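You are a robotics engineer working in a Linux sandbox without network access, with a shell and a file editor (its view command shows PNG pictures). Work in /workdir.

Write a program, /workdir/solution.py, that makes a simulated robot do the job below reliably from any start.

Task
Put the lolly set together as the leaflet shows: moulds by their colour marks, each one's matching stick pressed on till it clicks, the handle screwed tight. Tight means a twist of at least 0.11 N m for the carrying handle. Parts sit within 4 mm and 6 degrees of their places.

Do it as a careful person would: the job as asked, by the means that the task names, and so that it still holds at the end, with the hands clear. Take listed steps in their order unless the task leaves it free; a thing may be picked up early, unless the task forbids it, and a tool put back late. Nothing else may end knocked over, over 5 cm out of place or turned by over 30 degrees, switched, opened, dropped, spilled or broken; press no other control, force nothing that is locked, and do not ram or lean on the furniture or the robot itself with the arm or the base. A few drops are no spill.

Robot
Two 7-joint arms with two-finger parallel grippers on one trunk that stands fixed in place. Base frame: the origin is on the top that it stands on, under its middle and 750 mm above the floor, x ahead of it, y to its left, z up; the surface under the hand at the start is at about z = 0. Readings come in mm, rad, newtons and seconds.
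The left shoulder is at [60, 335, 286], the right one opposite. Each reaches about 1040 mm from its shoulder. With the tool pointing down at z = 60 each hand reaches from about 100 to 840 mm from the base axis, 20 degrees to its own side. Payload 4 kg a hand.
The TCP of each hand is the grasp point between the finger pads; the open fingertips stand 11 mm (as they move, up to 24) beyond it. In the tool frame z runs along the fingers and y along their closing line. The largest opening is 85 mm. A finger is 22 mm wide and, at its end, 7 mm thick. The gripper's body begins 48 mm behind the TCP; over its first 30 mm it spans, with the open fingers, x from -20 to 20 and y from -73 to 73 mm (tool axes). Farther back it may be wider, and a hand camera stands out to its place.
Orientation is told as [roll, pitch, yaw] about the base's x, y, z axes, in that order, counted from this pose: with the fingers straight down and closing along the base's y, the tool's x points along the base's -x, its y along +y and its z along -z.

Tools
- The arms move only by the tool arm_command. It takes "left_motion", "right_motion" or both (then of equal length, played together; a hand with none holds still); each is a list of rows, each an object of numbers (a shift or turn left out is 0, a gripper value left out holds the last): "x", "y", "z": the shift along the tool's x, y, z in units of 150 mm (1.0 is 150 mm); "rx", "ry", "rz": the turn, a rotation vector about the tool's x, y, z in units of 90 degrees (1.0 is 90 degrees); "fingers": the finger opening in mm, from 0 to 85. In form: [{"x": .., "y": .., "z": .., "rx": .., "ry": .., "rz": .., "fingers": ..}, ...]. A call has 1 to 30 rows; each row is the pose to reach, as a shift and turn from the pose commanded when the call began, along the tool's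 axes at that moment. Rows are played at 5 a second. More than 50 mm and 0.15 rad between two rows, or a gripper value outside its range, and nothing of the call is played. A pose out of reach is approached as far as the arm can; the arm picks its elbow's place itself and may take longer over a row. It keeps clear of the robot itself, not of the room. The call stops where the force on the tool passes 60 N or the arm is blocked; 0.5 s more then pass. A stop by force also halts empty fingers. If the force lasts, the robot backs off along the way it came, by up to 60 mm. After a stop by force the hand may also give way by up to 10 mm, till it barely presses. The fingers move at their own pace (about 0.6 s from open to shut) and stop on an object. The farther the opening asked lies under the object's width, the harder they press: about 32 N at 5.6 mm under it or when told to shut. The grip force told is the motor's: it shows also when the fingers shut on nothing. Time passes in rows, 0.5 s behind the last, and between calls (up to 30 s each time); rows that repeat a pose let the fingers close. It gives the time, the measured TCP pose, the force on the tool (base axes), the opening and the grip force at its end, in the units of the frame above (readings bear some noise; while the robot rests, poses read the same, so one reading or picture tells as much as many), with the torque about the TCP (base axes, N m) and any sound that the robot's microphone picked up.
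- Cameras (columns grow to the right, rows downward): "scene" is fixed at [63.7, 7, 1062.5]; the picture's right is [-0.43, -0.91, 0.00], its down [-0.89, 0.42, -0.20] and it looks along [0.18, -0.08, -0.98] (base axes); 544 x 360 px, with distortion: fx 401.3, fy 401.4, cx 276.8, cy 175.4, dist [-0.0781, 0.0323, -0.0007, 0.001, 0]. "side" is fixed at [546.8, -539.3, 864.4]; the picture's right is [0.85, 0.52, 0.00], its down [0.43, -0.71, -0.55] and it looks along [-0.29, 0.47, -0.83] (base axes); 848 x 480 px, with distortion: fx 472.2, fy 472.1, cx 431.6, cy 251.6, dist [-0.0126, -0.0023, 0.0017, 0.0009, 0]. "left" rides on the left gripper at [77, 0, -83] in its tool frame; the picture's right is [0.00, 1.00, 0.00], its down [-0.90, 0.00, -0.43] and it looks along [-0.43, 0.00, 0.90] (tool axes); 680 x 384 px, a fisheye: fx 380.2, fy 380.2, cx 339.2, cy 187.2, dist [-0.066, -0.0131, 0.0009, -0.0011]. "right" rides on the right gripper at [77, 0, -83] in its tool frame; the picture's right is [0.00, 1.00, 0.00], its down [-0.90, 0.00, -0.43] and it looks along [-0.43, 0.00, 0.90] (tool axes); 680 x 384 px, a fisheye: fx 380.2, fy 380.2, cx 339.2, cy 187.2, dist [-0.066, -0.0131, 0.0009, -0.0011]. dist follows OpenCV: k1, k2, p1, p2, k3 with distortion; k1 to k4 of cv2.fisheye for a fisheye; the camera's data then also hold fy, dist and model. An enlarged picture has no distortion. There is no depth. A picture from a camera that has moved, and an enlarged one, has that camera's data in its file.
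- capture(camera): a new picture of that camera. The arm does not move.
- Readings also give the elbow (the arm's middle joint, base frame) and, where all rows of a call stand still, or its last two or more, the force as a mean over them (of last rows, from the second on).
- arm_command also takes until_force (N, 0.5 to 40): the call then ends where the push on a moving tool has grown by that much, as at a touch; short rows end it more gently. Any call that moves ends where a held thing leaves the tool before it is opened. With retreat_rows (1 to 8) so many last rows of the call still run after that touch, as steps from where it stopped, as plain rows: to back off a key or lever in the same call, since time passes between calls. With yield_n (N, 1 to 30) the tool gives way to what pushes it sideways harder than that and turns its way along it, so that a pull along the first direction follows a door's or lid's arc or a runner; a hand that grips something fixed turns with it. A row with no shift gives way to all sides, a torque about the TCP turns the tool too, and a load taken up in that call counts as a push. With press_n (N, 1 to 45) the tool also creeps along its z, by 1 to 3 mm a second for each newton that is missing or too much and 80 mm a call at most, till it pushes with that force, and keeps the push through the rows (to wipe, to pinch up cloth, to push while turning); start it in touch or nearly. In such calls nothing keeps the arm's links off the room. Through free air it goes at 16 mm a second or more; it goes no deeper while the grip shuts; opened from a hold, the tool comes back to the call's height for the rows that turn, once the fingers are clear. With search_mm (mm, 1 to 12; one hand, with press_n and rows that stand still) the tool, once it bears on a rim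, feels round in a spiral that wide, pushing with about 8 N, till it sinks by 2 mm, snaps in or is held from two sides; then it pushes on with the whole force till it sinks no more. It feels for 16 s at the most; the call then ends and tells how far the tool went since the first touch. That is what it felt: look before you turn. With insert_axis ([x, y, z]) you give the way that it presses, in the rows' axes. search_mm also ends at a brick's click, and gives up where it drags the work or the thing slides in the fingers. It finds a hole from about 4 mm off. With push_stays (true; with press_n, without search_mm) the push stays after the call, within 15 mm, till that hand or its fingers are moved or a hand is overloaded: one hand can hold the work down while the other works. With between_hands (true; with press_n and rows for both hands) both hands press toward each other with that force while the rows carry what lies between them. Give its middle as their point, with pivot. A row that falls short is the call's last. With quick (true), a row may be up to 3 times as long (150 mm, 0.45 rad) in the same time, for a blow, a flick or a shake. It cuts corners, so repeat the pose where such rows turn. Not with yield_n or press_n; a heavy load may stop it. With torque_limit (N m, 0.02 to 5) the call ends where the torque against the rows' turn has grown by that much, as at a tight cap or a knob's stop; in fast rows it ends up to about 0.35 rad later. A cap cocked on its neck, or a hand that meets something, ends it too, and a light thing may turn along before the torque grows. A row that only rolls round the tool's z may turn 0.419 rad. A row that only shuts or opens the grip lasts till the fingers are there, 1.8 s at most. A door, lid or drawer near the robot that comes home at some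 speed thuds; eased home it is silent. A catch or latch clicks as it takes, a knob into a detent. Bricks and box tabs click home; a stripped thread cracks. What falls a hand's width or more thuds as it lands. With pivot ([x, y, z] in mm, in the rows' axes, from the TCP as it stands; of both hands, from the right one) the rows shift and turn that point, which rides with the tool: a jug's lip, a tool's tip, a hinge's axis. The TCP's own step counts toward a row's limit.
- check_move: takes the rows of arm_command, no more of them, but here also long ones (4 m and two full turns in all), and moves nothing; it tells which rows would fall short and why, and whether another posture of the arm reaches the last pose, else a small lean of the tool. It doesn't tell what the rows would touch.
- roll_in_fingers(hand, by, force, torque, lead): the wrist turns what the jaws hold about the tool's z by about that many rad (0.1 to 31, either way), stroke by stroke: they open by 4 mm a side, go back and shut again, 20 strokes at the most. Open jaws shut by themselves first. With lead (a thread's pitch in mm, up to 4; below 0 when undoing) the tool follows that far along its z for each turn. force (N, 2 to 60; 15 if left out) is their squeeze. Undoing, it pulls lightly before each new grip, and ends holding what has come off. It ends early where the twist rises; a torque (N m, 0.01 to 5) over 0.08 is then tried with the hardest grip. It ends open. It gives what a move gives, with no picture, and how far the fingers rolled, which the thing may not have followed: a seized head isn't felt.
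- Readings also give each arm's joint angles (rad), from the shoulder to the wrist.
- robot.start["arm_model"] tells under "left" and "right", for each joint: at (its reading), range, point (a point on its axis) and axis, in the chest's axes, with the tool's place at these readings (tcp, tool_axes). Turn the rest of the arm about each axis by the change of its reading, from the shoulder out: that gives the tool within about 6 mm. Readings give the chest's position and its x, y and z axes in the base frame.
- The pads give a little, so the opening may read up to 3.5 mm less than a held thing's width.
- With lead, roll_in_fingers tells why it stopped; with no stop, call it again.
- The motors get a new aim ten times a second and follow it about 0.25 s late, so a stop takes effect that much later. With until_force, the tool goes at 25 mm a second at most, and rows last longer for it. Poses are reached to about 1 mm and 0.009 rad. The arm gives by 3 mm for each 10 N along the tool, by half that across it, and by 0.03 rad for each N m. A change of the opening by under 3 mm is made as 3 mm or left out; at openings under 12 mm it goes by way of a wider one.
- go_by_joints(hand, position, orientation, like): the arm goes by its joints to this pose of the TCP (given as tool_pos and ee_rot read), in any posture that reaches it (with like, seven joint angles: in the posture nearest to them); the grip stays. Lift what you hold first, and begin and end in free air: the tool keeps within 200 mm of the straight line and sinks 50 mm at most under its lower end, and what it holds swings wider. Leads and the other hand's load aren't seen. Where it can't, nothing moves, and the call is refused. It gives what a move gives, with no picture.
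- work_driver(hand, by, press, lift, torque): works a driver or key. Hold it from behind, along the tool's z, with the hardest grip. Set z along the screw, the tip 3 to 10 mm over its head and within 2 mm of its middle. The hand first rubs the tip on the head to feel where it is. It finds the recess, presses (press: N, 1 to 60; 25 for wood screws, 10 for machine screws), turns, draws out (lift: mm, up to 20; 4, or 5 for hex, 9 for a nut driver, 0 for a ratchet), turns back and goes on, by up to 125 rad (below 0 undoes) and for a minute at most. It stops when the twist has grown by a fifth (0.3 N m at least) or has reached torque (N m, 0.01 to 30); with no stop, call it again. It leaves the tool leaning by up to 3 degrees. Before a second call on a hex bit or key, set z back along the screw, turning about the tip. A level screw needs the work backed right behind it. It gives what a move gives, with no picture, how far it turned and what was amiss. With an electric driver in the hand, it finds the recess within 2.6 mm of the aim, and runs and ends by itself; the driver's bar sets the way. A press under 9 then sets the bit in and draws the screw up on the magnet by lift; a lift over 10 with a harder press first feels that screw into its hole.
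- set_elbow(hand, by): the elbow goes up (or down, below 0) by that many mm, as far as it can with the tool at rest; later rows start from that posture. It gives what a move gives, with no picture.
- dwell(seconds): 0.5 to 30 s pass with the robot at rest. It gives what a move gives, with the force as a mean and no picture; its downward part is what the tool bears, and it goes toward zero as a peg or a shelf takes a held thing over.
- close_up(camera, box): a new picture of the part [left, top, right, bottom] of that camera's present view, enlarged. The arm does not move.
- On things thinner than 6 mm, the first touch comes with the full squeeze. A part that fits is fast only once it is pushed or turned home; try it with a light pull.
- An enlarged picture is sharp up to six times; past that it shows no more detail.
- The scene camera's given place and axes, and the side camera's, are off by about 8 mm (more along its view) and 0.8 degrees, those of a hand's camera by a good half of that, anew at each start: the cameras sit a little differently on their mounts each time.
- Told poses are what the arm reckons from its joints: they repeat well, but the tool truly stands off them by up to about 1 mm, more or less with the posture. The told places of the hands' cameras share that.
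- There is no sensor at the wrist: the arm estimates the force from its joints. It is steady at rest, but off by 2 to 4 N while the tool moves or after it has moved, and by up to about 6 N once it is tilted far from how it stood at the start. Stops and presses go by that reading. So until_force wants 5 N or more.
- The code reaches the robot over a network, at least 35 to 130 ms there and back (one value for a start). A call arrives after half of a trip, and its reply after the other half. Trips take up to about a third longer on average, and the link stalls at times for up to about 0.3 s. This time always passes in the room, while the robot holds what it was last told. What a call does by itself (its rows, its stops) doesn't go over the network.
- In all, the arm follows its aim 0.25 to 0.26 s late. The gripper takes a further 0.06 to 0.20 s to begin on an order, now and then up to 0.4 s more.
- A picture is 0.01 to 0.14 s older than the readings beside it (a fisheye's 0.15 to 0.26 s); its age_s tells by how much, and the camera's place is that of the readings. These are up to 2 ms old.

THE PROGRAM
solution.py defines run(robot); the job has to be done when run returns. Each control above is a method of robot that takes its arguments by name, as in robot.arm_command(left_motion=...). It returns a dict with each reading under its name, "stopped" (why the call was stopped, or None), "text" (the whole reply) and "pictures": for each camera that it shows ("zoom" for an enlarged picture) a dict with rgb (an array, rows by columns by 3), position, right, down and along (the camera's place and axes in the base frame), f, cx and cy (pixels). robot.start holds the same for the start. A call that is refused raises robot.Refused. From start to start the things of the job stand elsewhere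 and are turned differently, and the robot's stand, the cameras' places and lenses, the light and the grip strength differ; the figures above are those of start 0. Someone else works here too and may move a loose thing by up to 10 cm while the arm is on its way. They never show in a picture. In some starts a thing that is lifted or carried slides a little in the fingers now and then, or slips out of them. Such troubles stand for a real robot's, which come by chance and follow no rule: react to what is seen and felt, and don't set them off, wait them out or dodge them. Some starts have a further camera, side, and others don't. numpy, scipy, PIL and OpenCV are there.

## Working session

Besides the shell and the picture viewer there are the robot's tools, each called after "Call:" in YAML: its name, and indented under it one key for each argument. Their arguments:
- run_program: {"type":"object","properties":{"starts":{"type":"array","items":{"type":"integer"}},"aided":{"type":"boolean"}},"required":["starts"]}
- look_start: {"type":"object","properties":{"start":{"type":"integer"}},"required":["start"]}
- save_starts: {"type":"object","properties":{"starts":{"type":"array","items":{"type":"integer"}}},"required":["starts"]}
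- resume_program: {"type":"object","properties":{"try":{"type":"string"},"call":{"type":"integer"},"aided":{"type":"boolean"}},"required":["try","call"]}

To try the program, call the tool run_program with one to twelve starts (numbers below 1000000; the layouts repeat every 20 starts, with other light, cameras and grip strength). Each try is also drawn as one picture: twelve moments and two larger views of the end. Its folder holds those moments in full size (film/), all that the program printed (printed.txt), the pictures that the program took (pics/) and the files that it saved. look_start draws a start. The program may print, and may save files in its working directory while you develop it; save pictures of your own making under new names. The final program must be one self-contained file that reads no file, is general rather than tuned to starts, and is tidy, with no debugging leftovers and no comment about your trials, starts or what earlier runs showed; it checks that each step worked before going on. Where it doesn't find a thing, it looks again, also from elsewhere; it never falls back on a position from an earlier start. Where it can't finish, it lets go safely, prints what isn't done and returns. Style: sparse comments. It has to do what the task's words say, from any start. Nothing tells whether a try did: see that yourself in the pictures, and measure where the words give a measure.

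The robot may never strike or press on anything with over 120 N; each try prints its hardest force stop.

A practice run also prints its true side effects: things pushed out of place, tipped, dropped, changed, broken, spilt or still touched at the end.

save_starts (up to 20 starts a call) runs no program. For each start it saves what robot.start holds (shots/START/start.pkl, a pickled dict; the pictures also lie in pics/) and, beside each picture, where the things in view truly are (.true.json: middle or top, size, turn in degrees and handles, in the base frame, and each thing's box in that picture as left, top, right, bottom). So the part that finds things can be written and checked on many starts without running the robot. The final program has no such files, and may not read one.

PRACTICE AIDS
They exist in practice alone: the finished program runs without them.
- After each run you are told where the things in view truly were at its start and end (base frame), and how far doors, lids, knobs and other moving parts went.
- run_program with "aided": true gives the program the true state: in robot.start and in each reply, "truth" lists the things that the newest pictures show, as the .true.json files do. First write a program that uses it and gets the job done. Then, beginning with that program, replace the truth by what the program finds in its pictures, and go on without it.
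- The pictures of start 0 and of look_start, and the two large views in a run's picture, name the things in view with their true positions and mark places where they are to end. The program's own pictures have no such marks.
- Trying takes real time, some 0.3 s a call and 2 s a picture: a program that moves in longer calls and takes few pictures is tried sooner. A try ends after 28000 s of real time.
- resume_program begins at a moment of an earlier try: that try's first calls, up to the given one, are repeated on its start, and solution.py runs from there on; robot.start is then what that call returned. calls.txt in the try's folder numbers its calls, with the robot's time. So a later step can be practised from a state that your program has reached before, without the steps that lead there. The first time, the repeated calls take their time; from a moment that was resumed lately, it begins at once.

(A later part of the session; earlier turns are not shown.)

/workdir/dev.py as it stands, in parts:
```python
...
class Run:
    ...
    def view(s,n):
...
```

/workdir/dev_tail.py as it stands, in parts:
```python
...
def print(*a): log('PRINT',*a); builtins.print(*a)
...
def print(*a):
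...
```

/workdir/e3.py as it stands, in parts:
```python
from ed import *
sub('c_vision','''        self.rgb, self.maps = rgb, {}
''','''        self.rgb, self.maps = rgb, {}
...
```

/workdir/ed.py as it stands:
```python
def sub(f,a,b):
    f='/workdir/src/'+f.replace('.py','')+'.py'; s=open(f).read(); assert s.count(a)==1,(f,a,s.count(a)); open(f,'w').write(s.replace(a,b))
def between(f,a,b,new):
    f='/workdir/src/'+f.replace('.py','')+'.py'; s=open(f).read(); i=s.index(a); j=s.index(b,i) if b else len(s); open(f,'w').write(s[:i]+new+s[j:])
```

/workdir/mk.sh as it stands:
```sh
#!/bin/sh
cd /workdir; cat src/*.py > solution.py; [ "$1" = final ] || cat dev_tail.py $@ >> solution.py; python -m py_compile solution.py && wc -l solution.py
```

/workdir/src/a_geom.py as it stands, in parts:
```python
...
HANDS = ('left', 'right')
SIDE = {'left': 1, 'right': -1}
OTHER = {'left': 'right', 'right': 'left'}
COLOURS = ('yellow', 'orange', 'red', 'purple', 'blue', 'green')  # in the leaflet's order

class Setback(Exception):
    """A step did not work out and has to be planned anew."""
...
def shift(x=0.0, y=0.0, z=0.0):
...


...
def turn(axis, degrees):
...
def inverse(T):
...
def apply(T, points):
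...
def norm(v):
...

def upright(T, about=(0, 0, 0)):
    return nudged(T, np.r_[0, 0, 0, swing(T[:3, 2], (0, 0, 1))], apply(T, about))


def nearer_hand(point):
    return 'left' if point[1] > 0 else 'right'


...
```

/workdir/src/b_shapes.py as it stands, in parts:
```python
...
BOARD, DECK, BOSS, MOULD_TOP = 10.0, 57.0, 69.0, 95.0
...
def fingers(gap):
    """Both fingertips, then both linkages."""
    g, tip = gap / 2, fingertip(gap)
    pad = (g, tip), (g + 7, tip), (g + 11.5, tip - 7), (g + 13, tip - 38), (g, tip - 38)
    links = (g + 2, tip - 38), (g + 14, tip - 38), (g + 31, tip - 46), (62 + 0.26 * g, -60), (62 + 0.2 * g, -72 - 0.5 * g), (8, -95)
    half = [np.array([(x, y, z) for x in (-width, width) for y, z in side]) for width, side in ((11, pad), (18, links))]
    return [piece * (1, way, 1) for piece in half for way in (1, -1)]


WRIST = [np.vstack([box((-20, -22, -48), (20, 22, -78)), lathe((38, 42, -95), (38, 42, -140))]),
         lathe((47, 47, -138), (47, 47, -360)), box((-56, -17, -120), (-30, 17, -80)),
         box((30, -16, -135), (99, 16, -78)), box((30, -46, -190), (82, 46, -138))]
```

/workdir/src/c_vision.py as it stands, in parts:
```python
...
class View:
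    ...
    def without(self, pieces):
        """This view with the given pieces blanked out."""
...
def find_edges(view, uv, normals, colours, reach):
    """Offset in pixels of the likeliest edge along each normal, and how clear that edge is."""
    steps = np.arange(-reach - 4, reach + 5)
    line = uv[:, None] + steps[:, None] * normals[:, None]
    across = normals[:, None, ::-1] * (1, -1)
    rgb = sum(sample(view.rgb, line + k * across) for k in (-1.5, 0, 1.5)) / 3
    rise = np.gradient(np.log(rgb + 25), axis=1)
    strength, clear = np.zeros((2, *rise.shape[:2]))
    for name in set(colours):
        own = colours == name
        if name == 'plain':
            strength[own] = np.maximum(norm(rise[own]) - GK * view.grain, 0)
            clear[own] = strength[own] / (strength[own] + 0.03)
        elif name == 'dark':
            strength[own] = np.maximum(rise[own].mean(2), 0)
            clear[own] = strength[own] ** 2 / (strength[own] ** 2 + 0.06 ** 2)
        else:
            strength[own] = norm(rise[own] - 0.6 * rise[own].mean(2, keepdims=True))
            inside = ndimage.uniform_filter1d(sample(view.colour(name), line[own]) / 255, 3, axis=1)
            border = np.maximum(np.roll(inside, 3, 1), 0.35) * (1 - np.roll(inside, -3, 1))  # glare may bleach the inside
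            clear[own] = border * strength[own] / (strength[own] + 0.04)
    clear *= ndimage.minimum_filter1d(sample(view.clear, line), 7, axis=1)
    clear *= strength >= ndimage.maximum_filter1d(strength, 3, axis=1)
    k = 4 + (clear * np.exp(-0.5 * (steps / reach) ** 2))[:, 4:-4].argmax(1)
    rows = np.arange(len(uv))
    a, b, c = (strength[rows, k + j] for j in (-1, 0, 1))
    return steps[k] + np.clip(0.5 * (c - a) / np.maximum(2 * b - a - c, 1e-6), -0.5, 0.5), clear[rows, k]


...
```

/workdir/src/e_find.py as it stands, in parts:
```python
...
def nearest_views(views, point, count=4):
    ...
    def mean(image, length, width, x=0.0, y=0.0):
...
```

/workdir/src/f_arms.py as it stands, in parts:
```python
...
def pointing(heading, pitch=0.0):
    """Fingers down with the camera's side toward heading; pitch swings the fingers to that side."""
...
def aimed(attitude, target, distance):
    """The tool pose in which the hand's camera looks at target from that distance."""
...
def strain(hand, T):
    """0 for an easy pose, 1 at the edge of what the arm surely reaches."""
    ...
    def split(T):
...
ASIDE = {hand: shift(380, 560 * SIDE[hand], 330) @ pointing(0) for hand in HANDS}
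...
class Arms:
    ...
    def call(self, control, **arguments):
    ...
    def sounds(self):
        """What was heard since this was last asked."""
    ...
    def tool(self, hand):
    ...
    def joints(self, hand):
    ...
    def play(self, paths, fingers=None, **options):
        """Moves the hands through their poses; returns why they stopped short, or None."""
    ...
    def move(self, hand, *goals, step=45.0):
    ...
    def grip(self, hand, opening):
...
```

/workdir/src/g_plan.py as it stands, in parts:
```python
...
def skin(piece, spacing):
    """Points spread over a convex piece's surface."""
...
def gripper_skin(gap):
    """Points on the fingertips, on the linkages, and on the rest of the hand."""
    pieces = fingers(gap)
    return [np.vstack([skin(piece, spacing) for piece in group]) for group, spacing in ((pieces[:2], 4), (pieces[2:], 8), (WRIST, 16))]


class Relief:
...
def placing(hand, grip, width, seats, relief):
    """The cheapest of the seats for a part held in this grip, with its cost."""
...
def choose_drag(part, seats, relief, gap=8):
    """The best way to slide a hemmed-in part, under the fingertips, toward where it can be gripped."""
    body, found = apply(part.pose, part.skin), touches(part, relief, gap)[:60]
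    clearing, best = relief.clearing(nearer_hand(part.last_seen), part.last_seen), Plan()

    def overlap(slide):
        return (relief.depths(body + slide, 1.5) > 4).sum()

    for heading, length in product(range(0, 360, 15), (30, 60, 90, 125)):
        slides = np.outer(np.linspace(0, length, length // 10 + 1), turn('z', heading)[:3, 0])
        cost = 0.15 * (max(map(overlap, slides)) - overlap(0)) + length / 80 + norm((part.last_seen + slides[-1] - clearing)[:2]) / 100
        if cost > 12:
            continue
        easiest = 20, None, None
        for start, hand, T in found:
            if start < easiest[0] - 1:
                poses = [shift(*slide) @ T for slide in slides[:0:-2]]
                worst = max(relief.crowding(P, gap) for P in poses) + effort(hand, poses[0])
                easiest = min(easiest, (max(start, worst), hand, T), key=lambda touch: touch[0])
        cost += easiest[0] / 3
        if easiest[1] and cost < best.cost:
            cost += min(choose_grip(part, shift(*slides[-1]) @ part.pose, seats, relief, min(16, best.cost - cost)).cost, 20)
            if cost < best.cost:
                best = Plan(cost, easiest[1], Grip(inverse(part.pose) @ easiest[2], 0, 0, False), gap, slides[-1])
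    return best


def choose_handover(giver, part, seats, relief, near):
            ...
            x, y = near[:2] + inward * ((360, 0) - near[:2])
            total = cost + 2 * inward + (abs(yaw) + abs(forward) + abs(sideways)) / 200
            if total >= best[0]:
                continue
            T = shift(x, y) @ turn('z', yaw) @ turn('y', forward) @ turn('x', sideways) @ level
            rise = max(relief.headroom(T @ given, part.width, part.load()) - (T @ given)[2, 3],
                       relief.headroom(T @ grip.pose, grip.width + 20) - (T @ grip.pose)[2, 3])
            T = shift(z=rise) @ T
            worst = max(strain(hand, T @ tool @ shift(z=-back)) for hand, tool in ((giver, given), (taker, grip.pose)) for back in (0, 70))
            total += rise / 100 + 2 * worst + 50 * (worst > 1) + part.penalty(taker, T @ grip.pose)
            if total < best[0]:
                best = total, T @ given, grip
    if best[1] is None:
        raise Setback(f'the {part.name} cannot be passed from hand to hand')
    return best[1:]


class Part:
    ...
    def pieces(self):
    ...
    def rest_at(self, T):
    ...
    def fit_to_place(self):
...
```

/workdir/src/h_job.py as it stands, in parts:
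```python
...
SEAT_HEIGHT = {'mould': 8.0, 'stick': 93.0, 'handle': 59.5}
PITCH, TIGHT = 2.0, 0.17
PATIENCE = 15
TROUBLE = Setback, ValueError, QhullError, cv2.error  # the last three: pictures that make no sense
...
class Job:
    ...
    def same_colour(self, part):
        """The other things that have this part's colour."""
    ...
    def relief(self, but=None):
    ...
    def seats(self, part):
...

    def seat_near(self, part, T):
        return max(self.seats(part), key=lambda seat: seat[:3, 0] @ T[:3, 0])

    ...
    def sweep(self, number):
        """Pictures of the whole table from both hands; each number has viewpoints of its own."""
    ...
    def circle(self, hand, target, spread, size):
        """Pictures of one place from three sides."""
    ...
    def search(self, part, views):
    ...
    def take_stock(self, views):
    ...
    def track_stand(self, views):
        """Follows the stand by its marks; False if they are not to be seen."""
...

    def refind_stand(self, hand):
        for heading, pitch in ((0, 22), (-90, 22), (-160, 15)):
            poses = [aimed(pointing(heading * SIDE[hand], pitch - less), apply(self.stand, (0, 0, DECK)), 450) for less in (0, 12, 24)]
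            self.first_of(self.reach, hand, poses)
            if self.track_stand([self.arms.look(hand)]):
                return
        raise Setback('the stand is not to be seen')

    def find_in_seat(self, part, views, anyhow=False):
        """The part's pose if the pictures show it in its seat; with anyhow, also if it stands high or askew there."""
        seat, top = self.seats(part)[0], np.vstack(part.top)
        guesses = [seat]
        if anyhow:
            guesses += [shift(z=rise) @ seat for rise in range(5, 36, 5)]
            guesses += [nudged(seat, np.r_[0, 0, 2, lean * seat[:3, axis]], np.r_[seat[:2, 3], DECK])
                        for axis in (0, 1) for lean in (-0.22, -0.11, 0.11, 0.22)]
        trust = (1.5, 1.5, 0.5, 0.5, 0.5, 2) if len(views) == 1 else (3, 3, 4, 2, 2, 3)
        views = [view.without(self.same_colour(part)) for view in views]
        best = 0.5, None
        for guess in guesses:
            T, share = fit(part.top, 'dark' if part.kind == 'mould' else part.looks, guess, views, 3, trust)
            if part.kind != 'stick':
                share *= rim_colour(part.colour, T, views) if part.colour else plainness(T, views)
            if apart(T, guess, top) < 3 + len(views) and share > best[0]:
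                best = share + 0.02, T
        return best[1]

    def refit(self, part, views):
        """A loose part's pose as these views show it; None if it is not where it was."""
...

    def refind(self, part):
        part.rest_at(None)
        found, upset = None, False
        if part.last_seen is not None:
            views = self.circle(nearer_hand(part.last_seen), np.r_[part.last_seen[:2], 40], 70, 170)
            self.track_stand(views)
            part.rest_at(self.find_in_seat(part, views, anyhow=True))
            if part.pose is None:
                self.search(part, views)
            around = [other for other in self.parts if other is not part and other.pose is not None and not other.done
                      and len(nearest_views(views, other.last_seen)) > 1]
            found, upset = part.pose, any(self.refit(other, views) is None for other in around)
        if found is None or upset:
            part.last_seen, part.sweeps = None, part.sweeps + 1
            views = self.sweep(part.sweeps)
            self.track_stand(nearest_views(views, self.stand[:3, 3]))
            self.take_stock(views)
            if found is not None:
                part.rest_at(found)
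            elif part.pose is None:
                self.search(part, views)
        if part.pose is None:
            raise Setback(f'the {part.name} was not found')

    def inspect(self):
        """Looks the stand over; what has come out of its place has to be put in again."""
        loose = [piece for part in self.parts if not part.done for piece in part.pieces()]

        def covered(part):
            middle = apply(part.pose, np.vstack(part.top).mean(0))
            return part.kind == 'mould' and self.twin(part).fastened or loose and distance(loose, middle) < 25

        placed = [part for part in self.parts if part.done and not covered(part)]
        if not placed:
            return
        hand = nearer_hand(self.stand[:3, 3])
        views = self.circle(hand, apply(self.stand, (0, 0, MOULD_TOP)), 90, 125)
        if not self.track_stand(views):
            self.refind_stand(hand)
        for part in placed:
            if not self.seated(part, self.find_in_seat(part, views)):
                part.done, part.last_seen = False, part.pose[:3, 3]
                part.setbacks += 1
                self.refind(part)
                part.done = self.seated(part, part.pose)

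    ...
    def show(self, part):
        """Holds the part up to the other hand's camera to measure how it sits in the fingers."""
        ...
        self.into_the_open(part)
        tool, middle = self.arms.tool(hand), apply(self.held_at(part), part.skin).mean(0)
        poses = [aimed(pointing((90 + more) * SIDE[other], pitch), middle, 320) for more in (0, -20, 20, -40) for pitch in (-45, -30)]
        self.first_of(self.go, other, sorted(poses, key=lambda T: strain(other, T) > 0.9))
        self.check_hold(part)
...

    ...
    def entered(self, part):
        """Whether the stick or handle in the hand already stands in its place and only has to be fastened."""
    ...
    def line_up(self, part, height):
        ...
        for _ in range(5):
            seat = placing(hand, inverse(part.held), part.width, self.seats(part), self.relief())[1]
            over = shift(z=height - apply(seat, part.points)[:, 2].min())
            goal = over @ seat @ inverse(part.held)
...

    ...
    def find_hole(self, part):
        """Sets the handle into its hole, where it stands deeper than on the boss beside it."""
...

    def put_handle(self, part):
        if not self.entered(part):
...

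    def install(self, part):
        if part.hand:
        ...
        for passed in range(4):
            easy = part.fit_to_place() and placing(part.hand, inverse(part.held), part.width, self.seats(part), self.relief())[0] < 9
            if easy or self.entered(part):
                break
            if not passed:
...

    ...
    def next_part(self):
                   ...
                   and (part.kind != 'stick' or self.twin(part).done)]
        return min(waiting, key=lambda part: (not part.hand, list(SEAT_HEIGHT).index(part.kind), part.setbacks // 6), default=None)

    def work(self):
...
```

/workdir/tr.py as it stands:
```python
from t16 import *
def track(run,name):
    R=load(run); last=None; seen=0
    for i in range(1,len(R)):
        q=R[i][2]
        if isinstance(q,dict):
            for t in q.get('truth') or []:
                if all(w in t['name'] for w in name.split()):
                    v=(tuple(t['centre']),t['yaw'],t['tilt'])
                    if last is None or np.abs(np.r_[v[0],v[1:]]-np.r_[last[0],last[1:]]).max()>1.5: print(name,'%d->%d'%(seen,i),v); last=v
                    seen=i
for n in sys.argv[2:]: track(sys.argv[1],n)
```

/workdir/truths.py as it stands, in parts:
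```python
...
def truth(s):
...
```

```bash
cd /workdir && cat > e4.py <<'E'
from ed import *
sub('c_vision','GK * view.grain','2 * view.grain')
between('a_geom','def upright(','def nearer_hand(','')
sub('h_job','''        trust = (1.5, 1.5, 0.5, 0.5, 0.5, 2) if len(views) == 1 else (3, 3, 4, 2, 2, 3)
        views = [view.without(self.same_colour(part)) for view in views]
''','''        views = [view.without(self.same_colour(part)) for view in nearest_views(views, apply(seat, top.mean(0)))]
        if anyhow and len(views) < 2:
            return None
        trust = (1.5, 1.5, 0.5, 0.5, 0.5, 2) if len(views) == 1 else (3, 3, 4, 2, 2, 3)
''')
between('h_job','    def refind(self, part):','    def inspect(','''    def locate(self, part, views):
        part.rest_at(self.find_in_seat(part, views, anyhow=True))
        if part.pose is None:
            self.search(part, views)

    def upset(self, views, but):
        """Whether one of the loose parts in these views is no longer where it was."""
        loose = [part for part in self.parts if part is not but and part.pose is not None and not part.done]
        return any(len(nearest_views(views, part.last_seen)) > 1 and self.refit(part, views) is None for part in loose)

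    def refind(self, part):
        """Looks for the part where it was last, and over the whole table if it is not there or more has changed."""
        part.rest_at(None)
        if part.last_seen is not None:
            views = self.circle(nearer_hand(part.last_seen), np.r_[part.last_seen[:2], 40], 70, 170)
            self.track_stand(views)
            self.locate(part, views)
            if part.pose is not None and not self.upset(views, part):
                return
        found, part.last_seen, part.sweeps = part.pose, None, part.sweeps + 1
        views = self.sweep(part.sweeps)
        self.track_stand(nearest_views(views, self.stand[:3, 3]))
        self.take_stock(views)
        if found is not None:
            part.rest_at(found)
        elif part.pose is None:
            self.locate(part, views)
        if part.pose is None:
            raise Setback(f'the {part.name} was not found')

''')
E
python e4.py; grep 'by=31' runs/020_start2[05]/log.txt | cut -c1-200; cat > x_tq.py <<'E'
def _run(robot):
    h=min(HANDS,key=lambda h:robot.start[h+'_tool_pos'][2])
    def yaw(r): return [(t['centre'][2],t['yaw']) for t in r.get('truth') or [] if 'handle' in t['name'] or 'stand' in t['name']]
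    for tq in (0.04,0.085,0.11,0.14,0.17,0.2,0.24,0.28,0.33,0.4,0.5):
        r=robot.roll_in_fingers(hand=h,by=31 if tq<.05 else 3,lead=2,torque=tq)
        print(tq,yaw(r),str(r['stopped'])[:70],[l for l in r['text'].split('\n') if 'rolled' in l or 'heard' in l])
E
./mk.sh x_tq.py
```

```text
runs/020_start20/log.txt:#381 t745 hand=left by=31 lead=2.0 torqu=0.17 [294.3, -61.7, 190.3] F[-2, 0, -2] g46.5/0  fingers rolled: 14.137|strokes: 6
runs/020_start20/log.txt:#382 t785 hand=left by=31 lead=2.0 torqu=0.17 [294.4, -62.2, 189.3] F[0, 0, -1] g45.9/0 STOP the twist at the wrist rose to the torque asked for fingers rolled: 4.259|strokes:
runs/020_start25/log.txt:#379 t719 hand=left by=31 lead=2.0 torqu=0.17 [299.8, -9.2, 189.7] F[0, -1, -1] g46.8/0  fingers rolled: 17.279|strokes: 6
runs/020_start25/log.txt:#380 t743 hand=left by=31 lead=2.0 torqu=0.17 [300.1, -8.6, 188.9] F[0, 0, 0] g46.8/0 STOP the twist at the wrist rose to the torque asked for fingers rolled: 1.239|strokes: 3
1821 solution.py
```

Call:
resume_program:
  try: "020_start20"
  call: 381
  aided: true

```text
start 20: the program ran to its end; ended at 906 s after 11 calls; force stops 0; side effects: none; picture: runs/021_start20/film.png
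truly, at the start (base frame, mm): lolly stand middle [295.0, -62.0, 35.0], turned -90.0 degrees; red lolly mould middle [316.0, -368.0, 53.0], turned -89.0 degrees; orange lolly mould middle [394.0, -423.0, 53.0], turned -33.0 degrees; yellow lolly mould middle [385.0, 278.0, 53.0], turned -163.0 degrees; green lolly mould middle [374.0, 150.0, 53.0], turned 96.0 degrees; blue lolly mould middle [299.0, -210.0, 37.0], turned 1.0 degrees; purple lolly mould middle [321.0, 255.0, 53.0], turned -89.0 degrees; red lolly stick middle [229.0, 181.0, 75.0], turned -89.0 degrees; orange lolly stick middle [228.0, 253.0, 75.0], turned -89.0 degrees; yellow lolly stick middle [223.0, -369.0, 75.0], turned -89.0 degrees; green lolly stick middle [224.0, -441.0, 75.0], turned -89.0 degrees; blue lolly stick middle [227.0, 325.0, 75.0], turned -89.0 degrees; purple lolly stick middle [222.0, -297.0, 75.0], turned -89.0 degrees; carrying handle middle [428.0, -192.0, 15.0], turned 91.0 degrees; lid middle [550.0, 240.0, 201.0], turned -78.0 degrees; almond drink carton middle [550.0, 240.0, 102.0], turned -78.0 degrees
truly, at the end (base frame, mm): lolly stand middle [292.0, -64.0, 35.0], turned -126.0 degrees; red lolly mould middle [357.0, -26.0, 51.0], turned 54.0 degrees; orange lolly mould middle [318.0, -82.0, 51.0], turned 55.0 degrees; yellow lolly mould middle [278.0, -137.0, 51.0], turned 55.0 degrees; green lolly mould middle [304.0, 10.0, 51.0], turned 55.0 degrees; blue lolly mould middle [266.0, -45.0, 51.0], turned 55.0 degrees; purple lolly mould middle [225.0, -101.0, 51.0], turned -125.0 degrees; red lolly stick middle [357.0, -26.0, 86.0], turned -126.0 degrees; orange lolly stick middle [318.0, -83.0, 86.0], turned -125.0 degrees; yellow lolly stick middle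 [278.0, -137.0, 86.0], turned 55.0 degrees; green lolly stick middle [304.0, 10.0, 86.0], turned 55.0 degrees; blue lolly stick middle [265.0, -45.0, 86.0], turned 54.0 degrees; purple lolly stick middle [226.0, -100.0, 86.0], turned -125.0 degrees; carrying handle middle [292.0, -64.0, 122.0], turned 155.0 degrees; lolly leaflet middle [580.0, -50.0, 133.0], turned -90.0 degrees; drying board middle [308.0, -368.0, 38.0], turned -89.0 degrees
0.04 [(35.0, -90.0), (123.0, 77.0)] the twist at the wrist rose to the torque asked for ['fingers rolled: 0.035']
0.085 [(35.0, -90.0), (122.0, -94.0)] None ['fingers rolled: 3.002']
0.11 [(35.0, -90.0), (122.0, -165.0)] the twist at the wrist rose to the torque asked for ['fingers rolled: 1.169']
0.14 [(35.0, -90.0), (122.0, -168.0)] the twist at the wrist rose to the torque asked for ['fingers rolled: 0.035']
0.17 [(35.0, -90.0), (122.0, -171.0)] the twist at the wrist rose to the torque asked for ['fingers rolled: 0.035']
0.2 [(35.0, -90.0), (122.0, -172.0)] the twist at the wrist rose to the torque asked for ['fingers rolled: 0.035']
0.24 [(35.0, -96.0), (122.0, -178.0)] the twist at the wrist rose to the torque asked for ['fingers rolled: 0.035']
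0.28 [(35.0, -101.0), (122.0, 177.0)] the twist at the wrist rose to the torque asked for ['fingers rolled: 0.017']
0.33 [(35.0, -106.0), (122.0, 171.0)] the twist at the wrist rose to the torque asked for ['fingers rolled: 0.0']
0.4 [(35.0, -114.0), (122.0, 165.0)] the twist at the wrist rose to the torque asked for ['fingers rolled: 0.035']
0.5 [(35.0, -126.0), (122.0, 155.0)] the twist at the wrist rose to the torque asked for ['fingers rolled: 0.14']
```

```bash
cd /workdir && cat > x_tq.py <<'E'
def _run(robot):
    h=min(HANDS,key=lambda h:robot.start[h+'_tool_pos'][2]); a=Arms(robot)
    def yaw(r): return [t['yaw'] for t in r.get('truth') or [] if 'handle' in t['name'] or 'stand' in t['name']]
    def tq(): return a.readings[h+'_ft_torque'][2]
    a.call('roll_in_fingers',hand=h,by=3.7,lead=2,torque=0.085); print(yaw(a.readings),a.joints(h)[6])
    a.move(h,a.tool(h)@turn('z',-40))
    for k in range(16):
        a.grip(h,0); T=a.tool(h); a.play({h:[T@turn('z',d) for d in (1,2,3,4,4)]}); t1=tq(); y=yaw(a.readings); f=a.readings[h+'_contact_force'][2]
        a.grip(h,46); print(y,'held %.2f open %.2f twist %.2f fz %.1f'%(t1,tq(),t1-tq(),f-a.readings[h+'_contact_force'][2]),a.sounds())
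E
./mk.sh x_tq.py
```

```text
1824 solution.py
```

Call:
resume_program:
  try: "020_start20"
  call: 381
  aided: true

```text
start 20: the program ran to its end; ended at 851 s after 50 calls; force stops 0; side effects: none; picture: runs/022_start20/film.png
truly, at the start (base frame, mm): lolly stand middle [295.0, -62.0, 35.0], turned -90.0 degrees; red lolly mould middle [316.0, -368.0, 53.0], turned -89.0 degrees; orange lolly mould middle [394.0, -423.0, 53.0], turned -33.0 degrees; yellow lolly mould middle [385.0, 278.0, 53.0], turned -163.0 degrees; green lolly mould middle [374.0, 150.0, 53.0], turned 96.0 degrees; blue lolly mould middle [299.0, -210.0, 37.0], turned 1.0 degrees; purple lolly mould middle [321.0, 255.0, 53.0], turned -89.0 degrees; red lolly stick middle [229.0, 181.0, 75.0], turned -89.0 degrees; orange lolly stick middle [228.0, 253.0, 75.0], turned -89.0 degrees; yellow lolly stick middle [223.0, -369.0, 75.0], turned -89.0 degrees; green lolly stick middle [224.0, -441.0, 75.0], turned -89.0 degrees; blue lolly stick middle [227.0, 325.0, 75.0], turned -89.0 degrees; purple lolly stick middle [222.0, -297.0, 75.0], turned -89.0 degrees; carrying handle middle [428.0, -192.0, 15.0], turned 91.0 degrees; lid middle [550.0, 240.0, 201.0], turned -78.0 degrees; almond drink carton middle [550.0, 240.0, 102.0], turned -78.0 degrees
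truly, at the end (base frame, mm): lolly stand middle [295.0, -62.0, 35.0], turned -90.0 degrees; red lolly mould middle [327.0, 6.0, 51.0], turned 89.0 degrees; orange lolly mould middle [328.0, -62.0, 51.0], turned 90.0 degrees; yellow lolly mould middle [326.0, -130.0, 51.0], turned 90.0 degrees; green lolly mould middle [264.0, 5.0, 51.0], turned 89.0 degrees; blue lolly mould middle [263.0, -62.0, 51.0], turned 90.0 degrees; purple lolly mould middle [262.0, -130.0, 51.0], turned -90.0 degrees; red lolly stick middle [327.0, 6.0, 86.0], turned -91.0 degrees; orange lolly stick middle [328.0, -63.0, 86.0], turned -90.0 degrees; yellow lolly stick middle [326.0, -130.0, 86.0], turned 90.0 degrees; green lolly stick middle [264.0, 6.0, 86.0], turned 90.0 degrees; blue lolly stick middle [263.0, -62.0, 86.0], turned 89.0 degrees; purple lolly stick middle [262.0, -130.0, 86.0], turned -90.0 degrees; carrying handle middle [295.0, -62.0, 122.0], turned -173.0 degrees; lolly leaflet middle [580.0, -50.0, 133.0], turned -90.0 degrees; drying board middle [308.0, -368.0, 38.0], turned -89.0 degrees
[-90.0, -123.0] 2.55
[-90.0, -127.0] held -0.24 open -0.29 twist 0.05 fz -0.7 
[-90.0, -131.0] held -0.19 open -0.16 twist -0.03 fz -0.5 
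[-90.0, -135.0] held -0.17 open -0.10 twist -0.07 fz 0.2 
[-90.0, -139.0] held 0.01 open 0.09 twist -0.08 fz -1.2 
[-90.0, -143.0] held -0.03 open -0.07 twist 0.04 fz 0.0 
[-90.0, -147.0] held -0.24 open -0.11 twist -0.13 fz 0.6 
[-90.0, -151.0] held -0.01 open -0.08 twist 0.07 fz -1.8 
[-90.0, -155.0] held -0.05 open -0.20 twist 0.15 fz 3.1 
[-90.0, -158.0] held -0.05 open -0.16 twist 0.11 fz 2.8 
[-90.0, -162.0] held 0.25 open 0.01 twist 0.24 fz 0.0 
[-90.0, -165.0] held 0.20 open -0.09 twist 0.29 fz 0.2 
[-90.0, -168.0] held 0.06 open -0.09 twist 0.15 fz 0.9 
[-90.0, -172.0] held 0.11 open -0.05 twist 0.16 fz 0.1 
[-90.0, -174.0] held 0.23 open -0.17 twist 0.40 fz -0.2 
[-90.0, -174.0] held 0.41 open -0.13 twist 0.54 fz 0.0 
[-90.0, -174.0] held 0.78 open -0.03 twist 0.81 fz -0.3
```

```bash
cd /workdir && cat > e5.py <<'E'
from ed import *
sub('h_job','PITCH, TIGHT = 2.0, 0.17\n','PITCH, TWISTS = 2.0, (0.17, 0.19)  # tight is 0.11 N m; the second turn confirms the first\n')
between('h_job','    def put_handle(','    def install(','''    def screw(self, part, torque):
        for _ in range(4):
            stopped = self.arms.call('roll_in_fingers', hand=part.hand, by=31, lead=PITCH, torque=torque)['stopped']
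            if stopped:
                return 'torque asked for' in stopped
        return False

    def put_handle(self, part):
        if not self.entered(part):
            self.find_hole(part)
        part.fastened = all(self.screw(part, torque) for torque in TWISTS)

''')
sub('b_shapes','''    half = [np.array([(x, y, z) for x in (-width, width) for y, z in side]) for width, side in ((11, pad), (18, links))]
''','''    half = [np.array([(x, y, z) for x in (-w, w) for y, z in side]) for w, side in ((11, pad), (18, links))]
''')
sub('b_shapes','''    links = (g + 2, tip - 38), (g + 14, tip - 38), (g + 31, tip - 46), (62 + 0.26 * g, -60), (62 + 0.2 * g, -72 - 0.5 * g), (8, -95)
''','''    links = [(g + 2, tip - 38), (g + 14, tip - 38), (g + 31, tip - 46),
             (62 + 0.26 * g, -60), (62 + 0.2 * g, -72 - 0.5 * g), (8, -95)]
''')
sub('g_plan','''    pieces = fingers(gap)
    return [np.vstack([skin(piece, spacing) for piece in group]) for group, spacing in ((pieces[:2], 4), (pieces[2:], 8), (WRIST, 16))]
''','''    groups = (fingers(gap)[:2], 4), (fingers(gap)[2:], 8), (WRIST, 16)
    return [np.vstack([skin(piece, spacing) for piece in group]) for group, spacing in groups]
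''')
sub('g_plan','''        cost = 0.15 * (max(map(overlap, slides)) - overlap(0)) + length / 80 + norm((part.last_seen + slides[-1] - clearing)[:2]) / 100
''','''        cost = length / 80 + norm((part.last_seen + slides[-1] - clearing)[:2]) / 100
        cost += 0.15 * (max(map(overlap, slides)) - overlap(0))
''')
sub('g_plan','''            worst = max(strain(hand, T @ tool @ shift(z=-back)) for hand, tool in ((giver, given), (taker, grip.pose)) for back in (0, 70))
''','''            worst = max(strain(hand, T @ tool @ shift(z=-back))
                        for hand, tool in ((giver, given), (taker, grip.pose)) for back in (0, 70))
''')
sub('h_job','''            poses = [aimed(pointing(heading * SIDE[hand], pitch - less), apply(self.stand, (0, 0, DECK)), 450) for less in (0, 12, 24)]
''','''            poses = [aimed(pointing(heading * SIDE[hand], pitch - less), middle, 450) for less in (0, 12, 24)]
''')
sub('h_job','''    def refind_stand(self, hand):
''','''    def refind_stand(self, hand):
        middle = apply(self.stand, (0, 0, DECK))
''')
sub('h_job','''middle, 320) for more in (0, -20, 20, -40) for pitch in (-45, -30)]''','''middle, 320)
                 for more in (0, -20, 20, -40) for pitch in (-45, -30)]''')
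sub('h_job','''            easy = part.fit_to_place() and placing(part.hand, inverse(part.held), part.width, self.seats(part), self.relief())[0] < 9
            if easy or self.entered(part):
''','''            if self.entered(part) or part.fit_to_place() and self.easiest_seat(part)[0] < 9:
''')
sub('h_job','''            seat = placing(hand, inverse(part.held), part.width, self.seats(part), self.relief())[1]
''','''            seat = self.easiest_seat(part)[1]
''')
sub('h_job','''    def seat_near(self, part, T):''','''    def easiest_seat(self, part):
        return placing(part.hand, inverse(part.held), part.width, self.seats(part), self.relief())

    def seat_near(self, part, T):''')
sub('h_job','''        return min(waiting, key=lambda part: (not part.hand, list(SEAT_HEIGHT).index(part.kind), part.setbacks // 6), default=None)
''','''        return min(waiting, key=lambda part: (not part.hand, KINDS.index(part.kind), part.setbacks // 6), default=None)
''')
sub('a_geom','''COLOURS = (''','''KINDS = ('mould', 'stick', 'handle')
COLOURS = (''')
E
python e5.py && ./mk.sh x_chaos.py && awk 'length>125{n++}END{print n}' src/*.py
```

```text
1850 solution.py
8
```

Call:
run_program:
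  starts: [31,33,34,35,36,38]
  aided: true

```text
start 31: the program ran to its end; ended at 2421 s after 1179 calls; force stops 0; side effects: none; picture: runs/023_start31/film.png
truly, at the start (base frame, mm): lolly stand middle [274.0, -71.0, 35.0], turned -100.0 degrees; red lolly mould middle [313.0, -365.0, 53.0], turned -90.0 degrees; orange lolly mould middle [342.0, -481.0, 53.0], turned 0.0 degrees; yellow lolly mould middle [399.0, 452.0, 18.0], turned -167.0 degrees; green lolly mould middle [368.0, 249.0, 53.0], turned -154.0 degrees; blue lolly mould middle [339.0, -186.0, 20.0], turned 76.0 degrees; purple lolly mould middle [317.0, 271.0, 53.0], turned -87.0 degrees; red lolly stick middle [227.0, 195.0, 75.0], turned -87.0 degrees; orange lolly stick middle [224.0, 267.0, 75.0], turned -87.0 degrees; yellow lolly stick middle [220.0, -365.0, 75.0], turned -90.0 degrees; green lolly stick middle [220.0, -437.0, 75.0], turned -90.0 degrees; blue lolly stick middle [221.0, 339.0, 75.0], turned -87.0 degrees; purple lolly stick middle [220.0, -293.0, 75.0], turned -90.0 degrees; carrying handle middle [433.0, -219.0, 16.0], turned 52.0 degrees; lid middle [550.0, 240.0, 201.0], turned -78.0 degrees; almond drink carton middle [550.0, 240.0, 102.0], turned -78.0 degrees
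truly, at the end (base frame, mm): lolly stand middle [275.0, -71.0, 35.0], turned -100.0 degrees; red lolly mould middle [319.0, -10.0, 51.0], turned -100.0 degrees; orange lolly mould middle [306.0, -78.0, 51.0], turned 80.0 degrees; yellow lolly mould middle [294.0, -144.0, 51.0], turned 80.0 degrees; green lolly mould middle [256.0, 2.0, 51.0], turned 79.0 degrees; blue lolly mould middle [243.0, -65.0, 51.0], turned 81.0 degrees; purple lolly mould middle [230.0, -132.0, 51.0], turned 80.0 degrees; red lolly stick middle [319.0, -10.0, 86.0], turned 80.0 degrees; orange lolly stick middle [306.0, -78.0, 86.0], turned 79.0 degrees; yellow lolly stick middle [113.0, -370.0, 18.0], turned -14.0 degrees; green lolly stick middle [256.0, 2.0, 86.0], turned 80.0 degrees; blue lolly stick middle [243.0, -66.0, 86.0], turned -98.0 degrees; purple lolly stick middle [230.0, -132.0, 86.0], turned -100.0 degrees; carrying handle middle [275.0, -71.0, 122.0], turned -38.0 degrees; lid middle [550.0, 240.0, 201.0], turned -78.0 degrees; lid middle [600.0, 380.0, 109.0], turned -82.0 degrees
test drop of red mould
test drop of yellow stick
the yellow stick does not come out into the open
the yellow stick is no longer where it was
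the yellow stick does not come out into the open
the arm did not get through: stopped in row 16 (right hand): the arm was blocked (arm near the robot's body); the commanded pose is now the measured one
the arm did not get through: out of reach
test drop of orange stick
test drop of blue stick
the arm did not get through: out of reach
the arm did not get through: out of reach
the arm did not get through: stopped in row 7 (right hand): the arm was blocked (arm near the robot's body); the commanded pose is now the measured one
the arm did not get through: out of reach
the arm did not get through: out of reach
the arm did not get through: out of reach
the arm did not get through: out of reach
the arm did not get through: out of reach
the arm did not get through: stopped in row 1 (right hand): the arm was blocked (arm near the robot's body); the commanded pose is now the measured one
Not done: yellow stick

start 33: the program ran to its end; ended at 1236 s after 654 calls; force stops 0; side effects: none; picture: runs/023_start33/film.png
truly, at the start (base frame, mm): lolly stand middle [285.0, -19.0, 35.0], turned -89.0 degrees; red lolly mould middle [307.0, -330.0, 53.0], turned -84.0 degrees; orange lolly mould middle [345.0, -417.0, 53.0], turned 109.0 degrees; yellow lolly mould middle [282.0, 352.0, 53.0], turned 92.0 degrees; green lolly mould middle [266.0, 139.0, 11.0], turned 2.0 degrees; blue lolly mould middle [337.0, -226.0, 53.0], turned -174.0 degrees; purple lolly mould middle [320.0, 305.0, 53.0], turned -93.0 degrees; red lolly stick middle [223.0, 238.0, 75.0], turned -93.0 degrees; orange lolly stick middle [227.0, 310.0, 75.0], turned -93.0 degrees; yellow lolly stick middle [215.0, -340.0, 75.0], turned -84.0 degrees; green lolly stick middle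 [222.0, -411.0, 75.0], turned -84.0 degrees; blue lolly stick middle [231.0, 382.0, 75.0], turned -93.0 degrees; purple lolly stick middle [207.0, -268.0, 75.0], turned -84.0 degrees; carrying handle middle [421.0, -111.0, 11.0], turned 129.0 degrees; lid middle [550.0, 290.0, 201.0], turned -78.0 degrees; lolly leaflet middle [580.0, 0.0, 133.0], turned -90.0 degrees
truly, at the end (base frame, mm): lolly stand middle [285.0, -19.0, 35.0], turned -89.0 degrees; red lolly mould middle [316.0, 49.0, 51.0], turned 89.0 degrees; orange lolly mould middle [317.0, -18.0, 51.0], turned -90.0 degrees; yellow lolly mould middle [318.0, -85.0, 51.0], turned -91.0 degrees; green lolly mould middle [252.0, 49.0, 51.0], turned -89.0 degrees; blue lolly mould middle [253.0, -19.0, 51.0], turned -89.0 degrees; purple lolly mould middle [253.0, -87.0, 51.0], turned 91.0 degrees; red lolly stick middle [316.0, 49.0, 86.0], turned -90.0 degrees; orange lolly stick middle [317.0, -19.0, 86.0], turned 91.0 degrees; yellow lolly stick middle [318.0, -86.0, 86.0], turned 90.0 degrees; green lolly stick middle [252.0, 50.0, 86.0], turned 91.0 degrees; blue lolly stick middle [253.0, -19.0, 86.0], turned 90.0 degrees; purple lolly stick middle [253.0, -86.0, 86.0], turned -89.0 degrees; carrying handle middle [285.0, -19.0, 122.0], turned -87.0 degrees; lid middle [550.0, 290.0, 201.0], turned -78.0 degrees; almond drink carton middle [550.0, 290.0, 102.0], turned -78.0 degrees
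test drop of yellow mould
test drop of green mould
test drop of yellow stick
test drop of orange stick
test drop of green stick
The lolly set is put together.

start 34: the program ran to its end; ended at 2136 s after 1215 calls; force stops 0; side effects: lolly stick blue on the floor; picture: runs/023_start34/film.png
truly, at the start (base frame, mm): lolly stand middle [313.0, 5.0, 35.0], turned -92.0 degrees; red lolly mould middle [313.0, -315.0, 53.0], turned -90.0 degrees; orange lolly mould middle [281.0, -397.0, 53.0], turned -26.0 degrees; yellow lolly mould middle [420.0, 399.0, 53.0], turned -110.0 degrees; green lolly mould middle [311.0, 173.0, 43.0], turned -130.0 degrees; blue lolly mould middle [270.0, -159.0, 43.0], turned -122.0 degrees; purple lolly mould middle [321.0, 323.0, 53.0], turned -88.0 degrees; red lolly stick middle [231.0, 248.0, 75.0], turned -88.0 degrees; orange lolly stick middle [228.0, 320.0, 75.0], turned -88.0 degrees; yellow lolly stick middle [220.0, -315.0, 75.0], turned -90.0 degrees; green lolly stick middle [220.0, -387.0, 75.0], turned -90.0 degrees; blue lolly stick middle [225.0, 392.0, 75.0], turned -88.0 degrees; purple lolly stick middle [220.0, -243.0, 75.0], turned -90.0 degrees; carrying handle middle [360.0, -216.0, 21.0], turned -177.0 degrees; lid middle [550.0, 290.0, 201.0], turned -78.0 degrees; almond drink carton middle [550.0, 290.0, 102.0], turned -78.0 degrees
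truly, at the end (base frame, mm): lolly stand middle [313.0, 6.0, 35.0], turned -94.0 degrees; red lolly mould middle [349.0, 70.0, 51.0], turned 86.0 degrees; orange lolly mould middle [345.0, 3.0, 51.0], turned 86.0 degrees; yellow lolly mould middle [340.0, -64.0, 51.0], turned 86.0 degrees; green lolly mould middle [286.0, 76.0, 51.0], turned -94.0 degrees; blue lolly mould middle [281.0, 8.0, 51.0], turned 86.0 degrees; purple lolly mould middle [276.0, -60.0, 51.0], turned 84.0 degrees; red lolly stick middle [349.0, 71.0, 87.0], turned 86.0 degrees; orange lolly stick middle [345.0, 3.0, 86.0], turned 86.0 degrees; yellow lolly stick middle [340.0, -64.0, 86.0], turned 86.0 degrees; green lolly stick middle [286.0, 75.0, 86.0], turned -94.0 degrees; blue lolly stick middle [114.0, -137.0, -732.0], turned -13.0 degrees; purple lolly stick middle [276.0, -59.0, 86.0], turned -94.0 degrees; carrying handle middle [313.0, 6.0, 122.0], turned 89.0 degrees; lid middle [550.0, 290.0, 201.0], turned -78.0 degrees; almond drink carton middle [550.0, 290.0, 102.0], turned -78.0 degrees
test drop of blue mould
test drop of yellow stick
test drop of orange stick
the orange stick is not fast yet
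test drop of red stick
the fingers did not get hold of the red stick
the fingers did not get hold of the red stick
test drop of blue stick
there is no way to get at the blue stick
there is no way to get at the blue stick
there is no way to get at the blue stick
there is no way to get at the blue stick
there is no way to get at the blue stick
test drop of green stick
the blue stick is no longer where it was
there is no way to get at the blue stick
the blue stick is no longer where it was
there is no way to get at the blue stick
there is no way to get at the blue stick
there is no way to get at the blue stick
there is no way to get at the blue stick
there is no way to get at the blue stick
there is no way to get at the blue stick
Not done: blue stick

start 35: the program ran to its end; ended at 2206 s after 1185 calls; force stops 0; side effects: none; picture: runs/023_start35/film.png
truly, at the start (base frame, mm): lolly stand middle [299.0, 1.0, 35.0], turned -103.0 degrees; red lolly mould middle [313.0, -315.0, 53.0], turned -90.0 degrees; orange lolly mould middle [407.0, -503.0, 11.0], turned 5.0 degrees; yellow lolly mould middle [396.0, 375.0, 53.0], turned -134.0 degrees; green lolly mould middle [315.0, 150.0, 11.0], turned -112.0 degrees; blue lolly mould middle [403.0, -192.0, 53.0], turned -1.0 degrees; purple lolly mould middle [317.0, 311.0, 53.0], turned -101.0 degrees; red lolly stick middle [212.0, 257.0, 75.0], turned -101.0 degrees; orange lolly stick middle [225.0, 328.0, 75.0], turned -101.0 degrees; yellow lolly stick middle [220.0, -315.0, 75.0], turned -90.0 degrees; green lolly stick middle [220.0, -387.0, 75.0], turned -90.0 degrees; blue lolly stick middle [238.0, 398.0, 75.0], turned -101.0 degrees; purple lolly stick middle [220.0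, -243.0, 75.0], turned -90.0 degrees; carrying handle middle [460.0, -242.0, 17.0], turned 32.0 degrees; lid middle [550.0, 290.0, 201.0], turned -78.0 degrees; almond drink carton middle [550.0, 290.0, 102.0], turned -78.0 degrees
truly, at the end (base frame, mm): lolly stand middle [299.0, 1.0, 35.0], turned -103.0 degrees; red lolly mould middle [344.0, 60.0, 51.0], turned 77.0 degrees; orange lolly mould middle [330.0, -5.0, 51.0], turned 77.0 degrees; yellow lolly mould middle [316.0, -72.0, 51.0], turned 77.0 degrees; green lolly mould middle [282.0, 75.0, 51.0], turned -101.0 degrees; blue lolly mould middle [267.0, 8.0, 51.0], turned 78.0 degrees; purple lolly mould middle [254.0, -59.0, 51.0], turned -103.0 degrees; red lolly stick middle [345.0, 60.0, 87.0], turned -102.0 degrees; orange lolly stick middle [330.0, -6.0, 86.0], turned -103.0 degrees; yellow lolly stick middle [316.0, -73.0, 86.0], turned -103.0 degrees; green lolly stick middle [282.0, 74.0, 86.0], turned 77.0 degrees; blue lolly stick middle [267.0, 7.0, 86.0], turned 77.0 degrees; purple lolly stick middle [254.0, -59.0, 86.0], turned -102.0 degrees; carrying handle middle [299.0, 1.0, 122.0], turned 87.0 degrees; lid middle [550.0, 290.0, 201.0], turned -78.0 degrees; almond drink carton middle [550.0, 290.0, 102.0], turned -78.0 degrees
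test drop of yellow mould
test drop of orange mould
test drop of red mould
test drop of green mould
the green mould is not seen in its place
test drop of yellow stick
test drop of orange stick
test drop of red stick
test drop of purple stick
test drop of blue stick
a part slipped out of the fingers
a part slipped out of the fingers
test drop of handle
The lolly set is put together.

start 36: the program ran to its end; ended at 2879 s after 1534 calls; force stops 0; side effects: none; picture: runs/023_start36/film.png
truly, at the start (base frame, mm): lolly stand middle [281.0, -64.0, 35.0], turned -81.0 degrees; red lolly mould middle [313.0, -365.0, 53.0], turned -90.0 degrees; orange lolly mould middle [350.0, -512.0, 43.0], turned 164.0 degrees; yellow lolly mould middle [396.0, 331.0, 53.0], turned -22.0 degrees; green lolly mould middle [365.0, 169.0, 53.0], turned 60.0 degrees; blue lolly mould middle [298.0, -284.0, 53.0], turned 7.0 degrees; purple lolly mould middle [319.0, 253.0, 53.0], turned -92.0 degrees; red lolly stick middle [223.0, 184.0, 75.0], turned -92.0 degrees; orange lolly stick middle [226.0, 256.0, 75.0], turned -92.0 degrees; yellow lolly stick middle [220.0, -365.0, 75.0], turned -90.0 degrees; green lolly stick middle [220.0, -437.0, 75.0], turned -90.0 degrees; blue lolly stick middle [228.0, 328.0, 75.0], turned -92.0 degrees; purple lolly stick middle [220.0, -293.0, 75.0], turned -90.0 degrees; carrying handle middle [434.0, -239.0, 16.0], turned 69.0 degrees; lid middle [550.0, 240.0, 201.0], turned -78.0 degrees; almond drink carton middle [550.0, 240.0, 102.0], turned -78.0 degrees
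truly, at the end (base frame, mm): lolly stand middle [281.0, -64.0, 35.0], turned -81.0 degrees; red lolly mould middle [302.0, 7.0, 51.0], turned 100.0 degrees; orange lolly mould middle [313.0, -58.0, 51.0], turned -80.0 degrees; yellow lolly mould middle [439.0, 103.0, 13.0], turned 96.0 degrees; green lolly mould middle [238.0, -1.0, 51.0], turned 99.0 degrees; blue lolly mould middle [249.0, -68.0, 51.0], turned 98.0 degrees; purple lolly mould middle [261.0, -136.0, 51.0], turned -81.0 degrees; red lolly stick middle [302.0, 7.0, 86.0], turned -81.0 degrees; orange lolly stick middle [313.0, -58.0, 86.0], turned -81.0 degrees; yellow lolly stick middle [404.0, 99.0, 15.0], turned -84.0 degrees; green lolly stick middle [238.0, -1.0, 86.0], turned 99.0 degrees; blue lolly stick middle [249.0, -68.0, 86.0], turned 99.0 degrees; purple lolly stick middle [261.0, -137.0, 86.0], turned -81.0 degrees; carrying handle middle [281.0, -64.0, 122.0], turned -19.0 degrees; lid middle [550.0, 240.0, 201.0], turned -78.0 degrees; lid middle [600.0, 380.0, 109.0], turned -82.0 degrees
test drop of red mould
test drop of purple mould
test drop of orange stick
the stand is not to be seen
the stand is not to be seen
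the yellow stick is no longer where it was
there is no way to get at the yellow stick
the yellow stick was not found
there is no way to get at the yellow stick
there is no way to get at the yellow stick
test drop of red stick
test drop of blue stick
the yellow stick was not found
there is no way to get at the yellow stick
there is no way to get at the yellow stick
the yellow stick was not found
there is no way to get at the yellow stick
there is no way to get at the yellow stick
there is no way to get at the yellow stick
the fingers did not get hold of the yellow stick
there is no way to get at the yellow stick
test drop of handle
Not done: yellow stick

start 38: the program ran to its end; ended at 1100 s after 587 calls; force stops 0; side effects: none; picture: runs/023_start38/film.png
truly, at the start (base frame, mm): lolly stand middle [280.0, -31.0, 35.0], turned -95.0 degrees; red lolly mould middle [315.0, -374.0, 53.0], turned -93.0 degrees; orange lolly mould middle [389.0, -469.0, 53.0], turned -154.0 degrees; yellow lolly mould middle [330.0, 424.0, 21.0], turned 179.0 degrees; green lolly mould middle [338.0, 148.0, 53.0], turned -112.0 degrees; blue lolly mould middle [328.0, -231.0, 43.0], turned -74.0 degrees; purple lolly mould middle [314.0, 247.0, 53.0], turned -93.0 degrees; red lolly stick middle [218.0, 180.0, 75.0], turned -93.0 degrees; orange lolly stick middle [222.0, 252.0, 75.0], turned -93.0 degrees; yellow lolly stick middle [222.0, -370.0, 75.0], turned -93.0 degrees; green lolly stick middle [219.0, -442.0, 75.0], turned -93.0 degrees; blue lolly stick middle [225.0, 324.0, 75.0], turned -93.0 degrees; purple lolly stick middle [226.0, -298.0, 75.0], turned -93.0 degrees; carrying handle middle [460.0, -310.0, 16.0], turned 22.0 degrees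; lid middle [550.0, 240.0, 201.0], turned -78.0 degrees; almond drink carton middle [550.0, 240.0, 102.0], turned -78.0 degrees
truly, at the end (base frame, mm): lolly stand middle [280.0, -31.0, 35.0], turned -95.0 degrees; red lolly mould middle [318.0, 34.0, 51.0], turned 85.0 degrees; orange lolly mould middle [311.0, -33.0, 51.0], turned -96.0 degrees; yellow lolly mould middle [305.0, -101.0, 51.0], turned 84.0 degrees; green lolly mould middle [255.0, 40.0, 51.0], turned -96.0 degrees; blue lolly mould middle [249.0, -28.0, 51.0], turned -95.0 degrees; purple lolly mould middle [242.0, -96.0, 51.0], turned -95.0 degrees; red lolly stick middle [318.0, 33.0, 86.0], turned 84.0 degrees; orange lolly stick middle [311.0, -34.0, 86.0], turned -96.0 degrees; yellow lolly stick middle [305.0, -101.0, 86.0], turned 84.0 degrees; green lolly stick middle [255.0, 40.0, 86.0], turned 84.0 degrees; blue lolly stick middle [249.0, -28.0, 86.0], turned -96.0 degrees; purple lolly stick middle [242.0, -95.0, 86.0], turned -96.0 degrees; carrying handle middle [280.0, -31.0, 122.0], turned -152.0 degrees; lid middle [550.0, 240.0, 201.0], turned -78.0 degrees; lid middle [600.0, 380.0, 109.0], turned -82.0 degrees
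test drop of red mould
test drop of blue mould
test drop of green stick
test drop of handle
The lolly set is put together.
```

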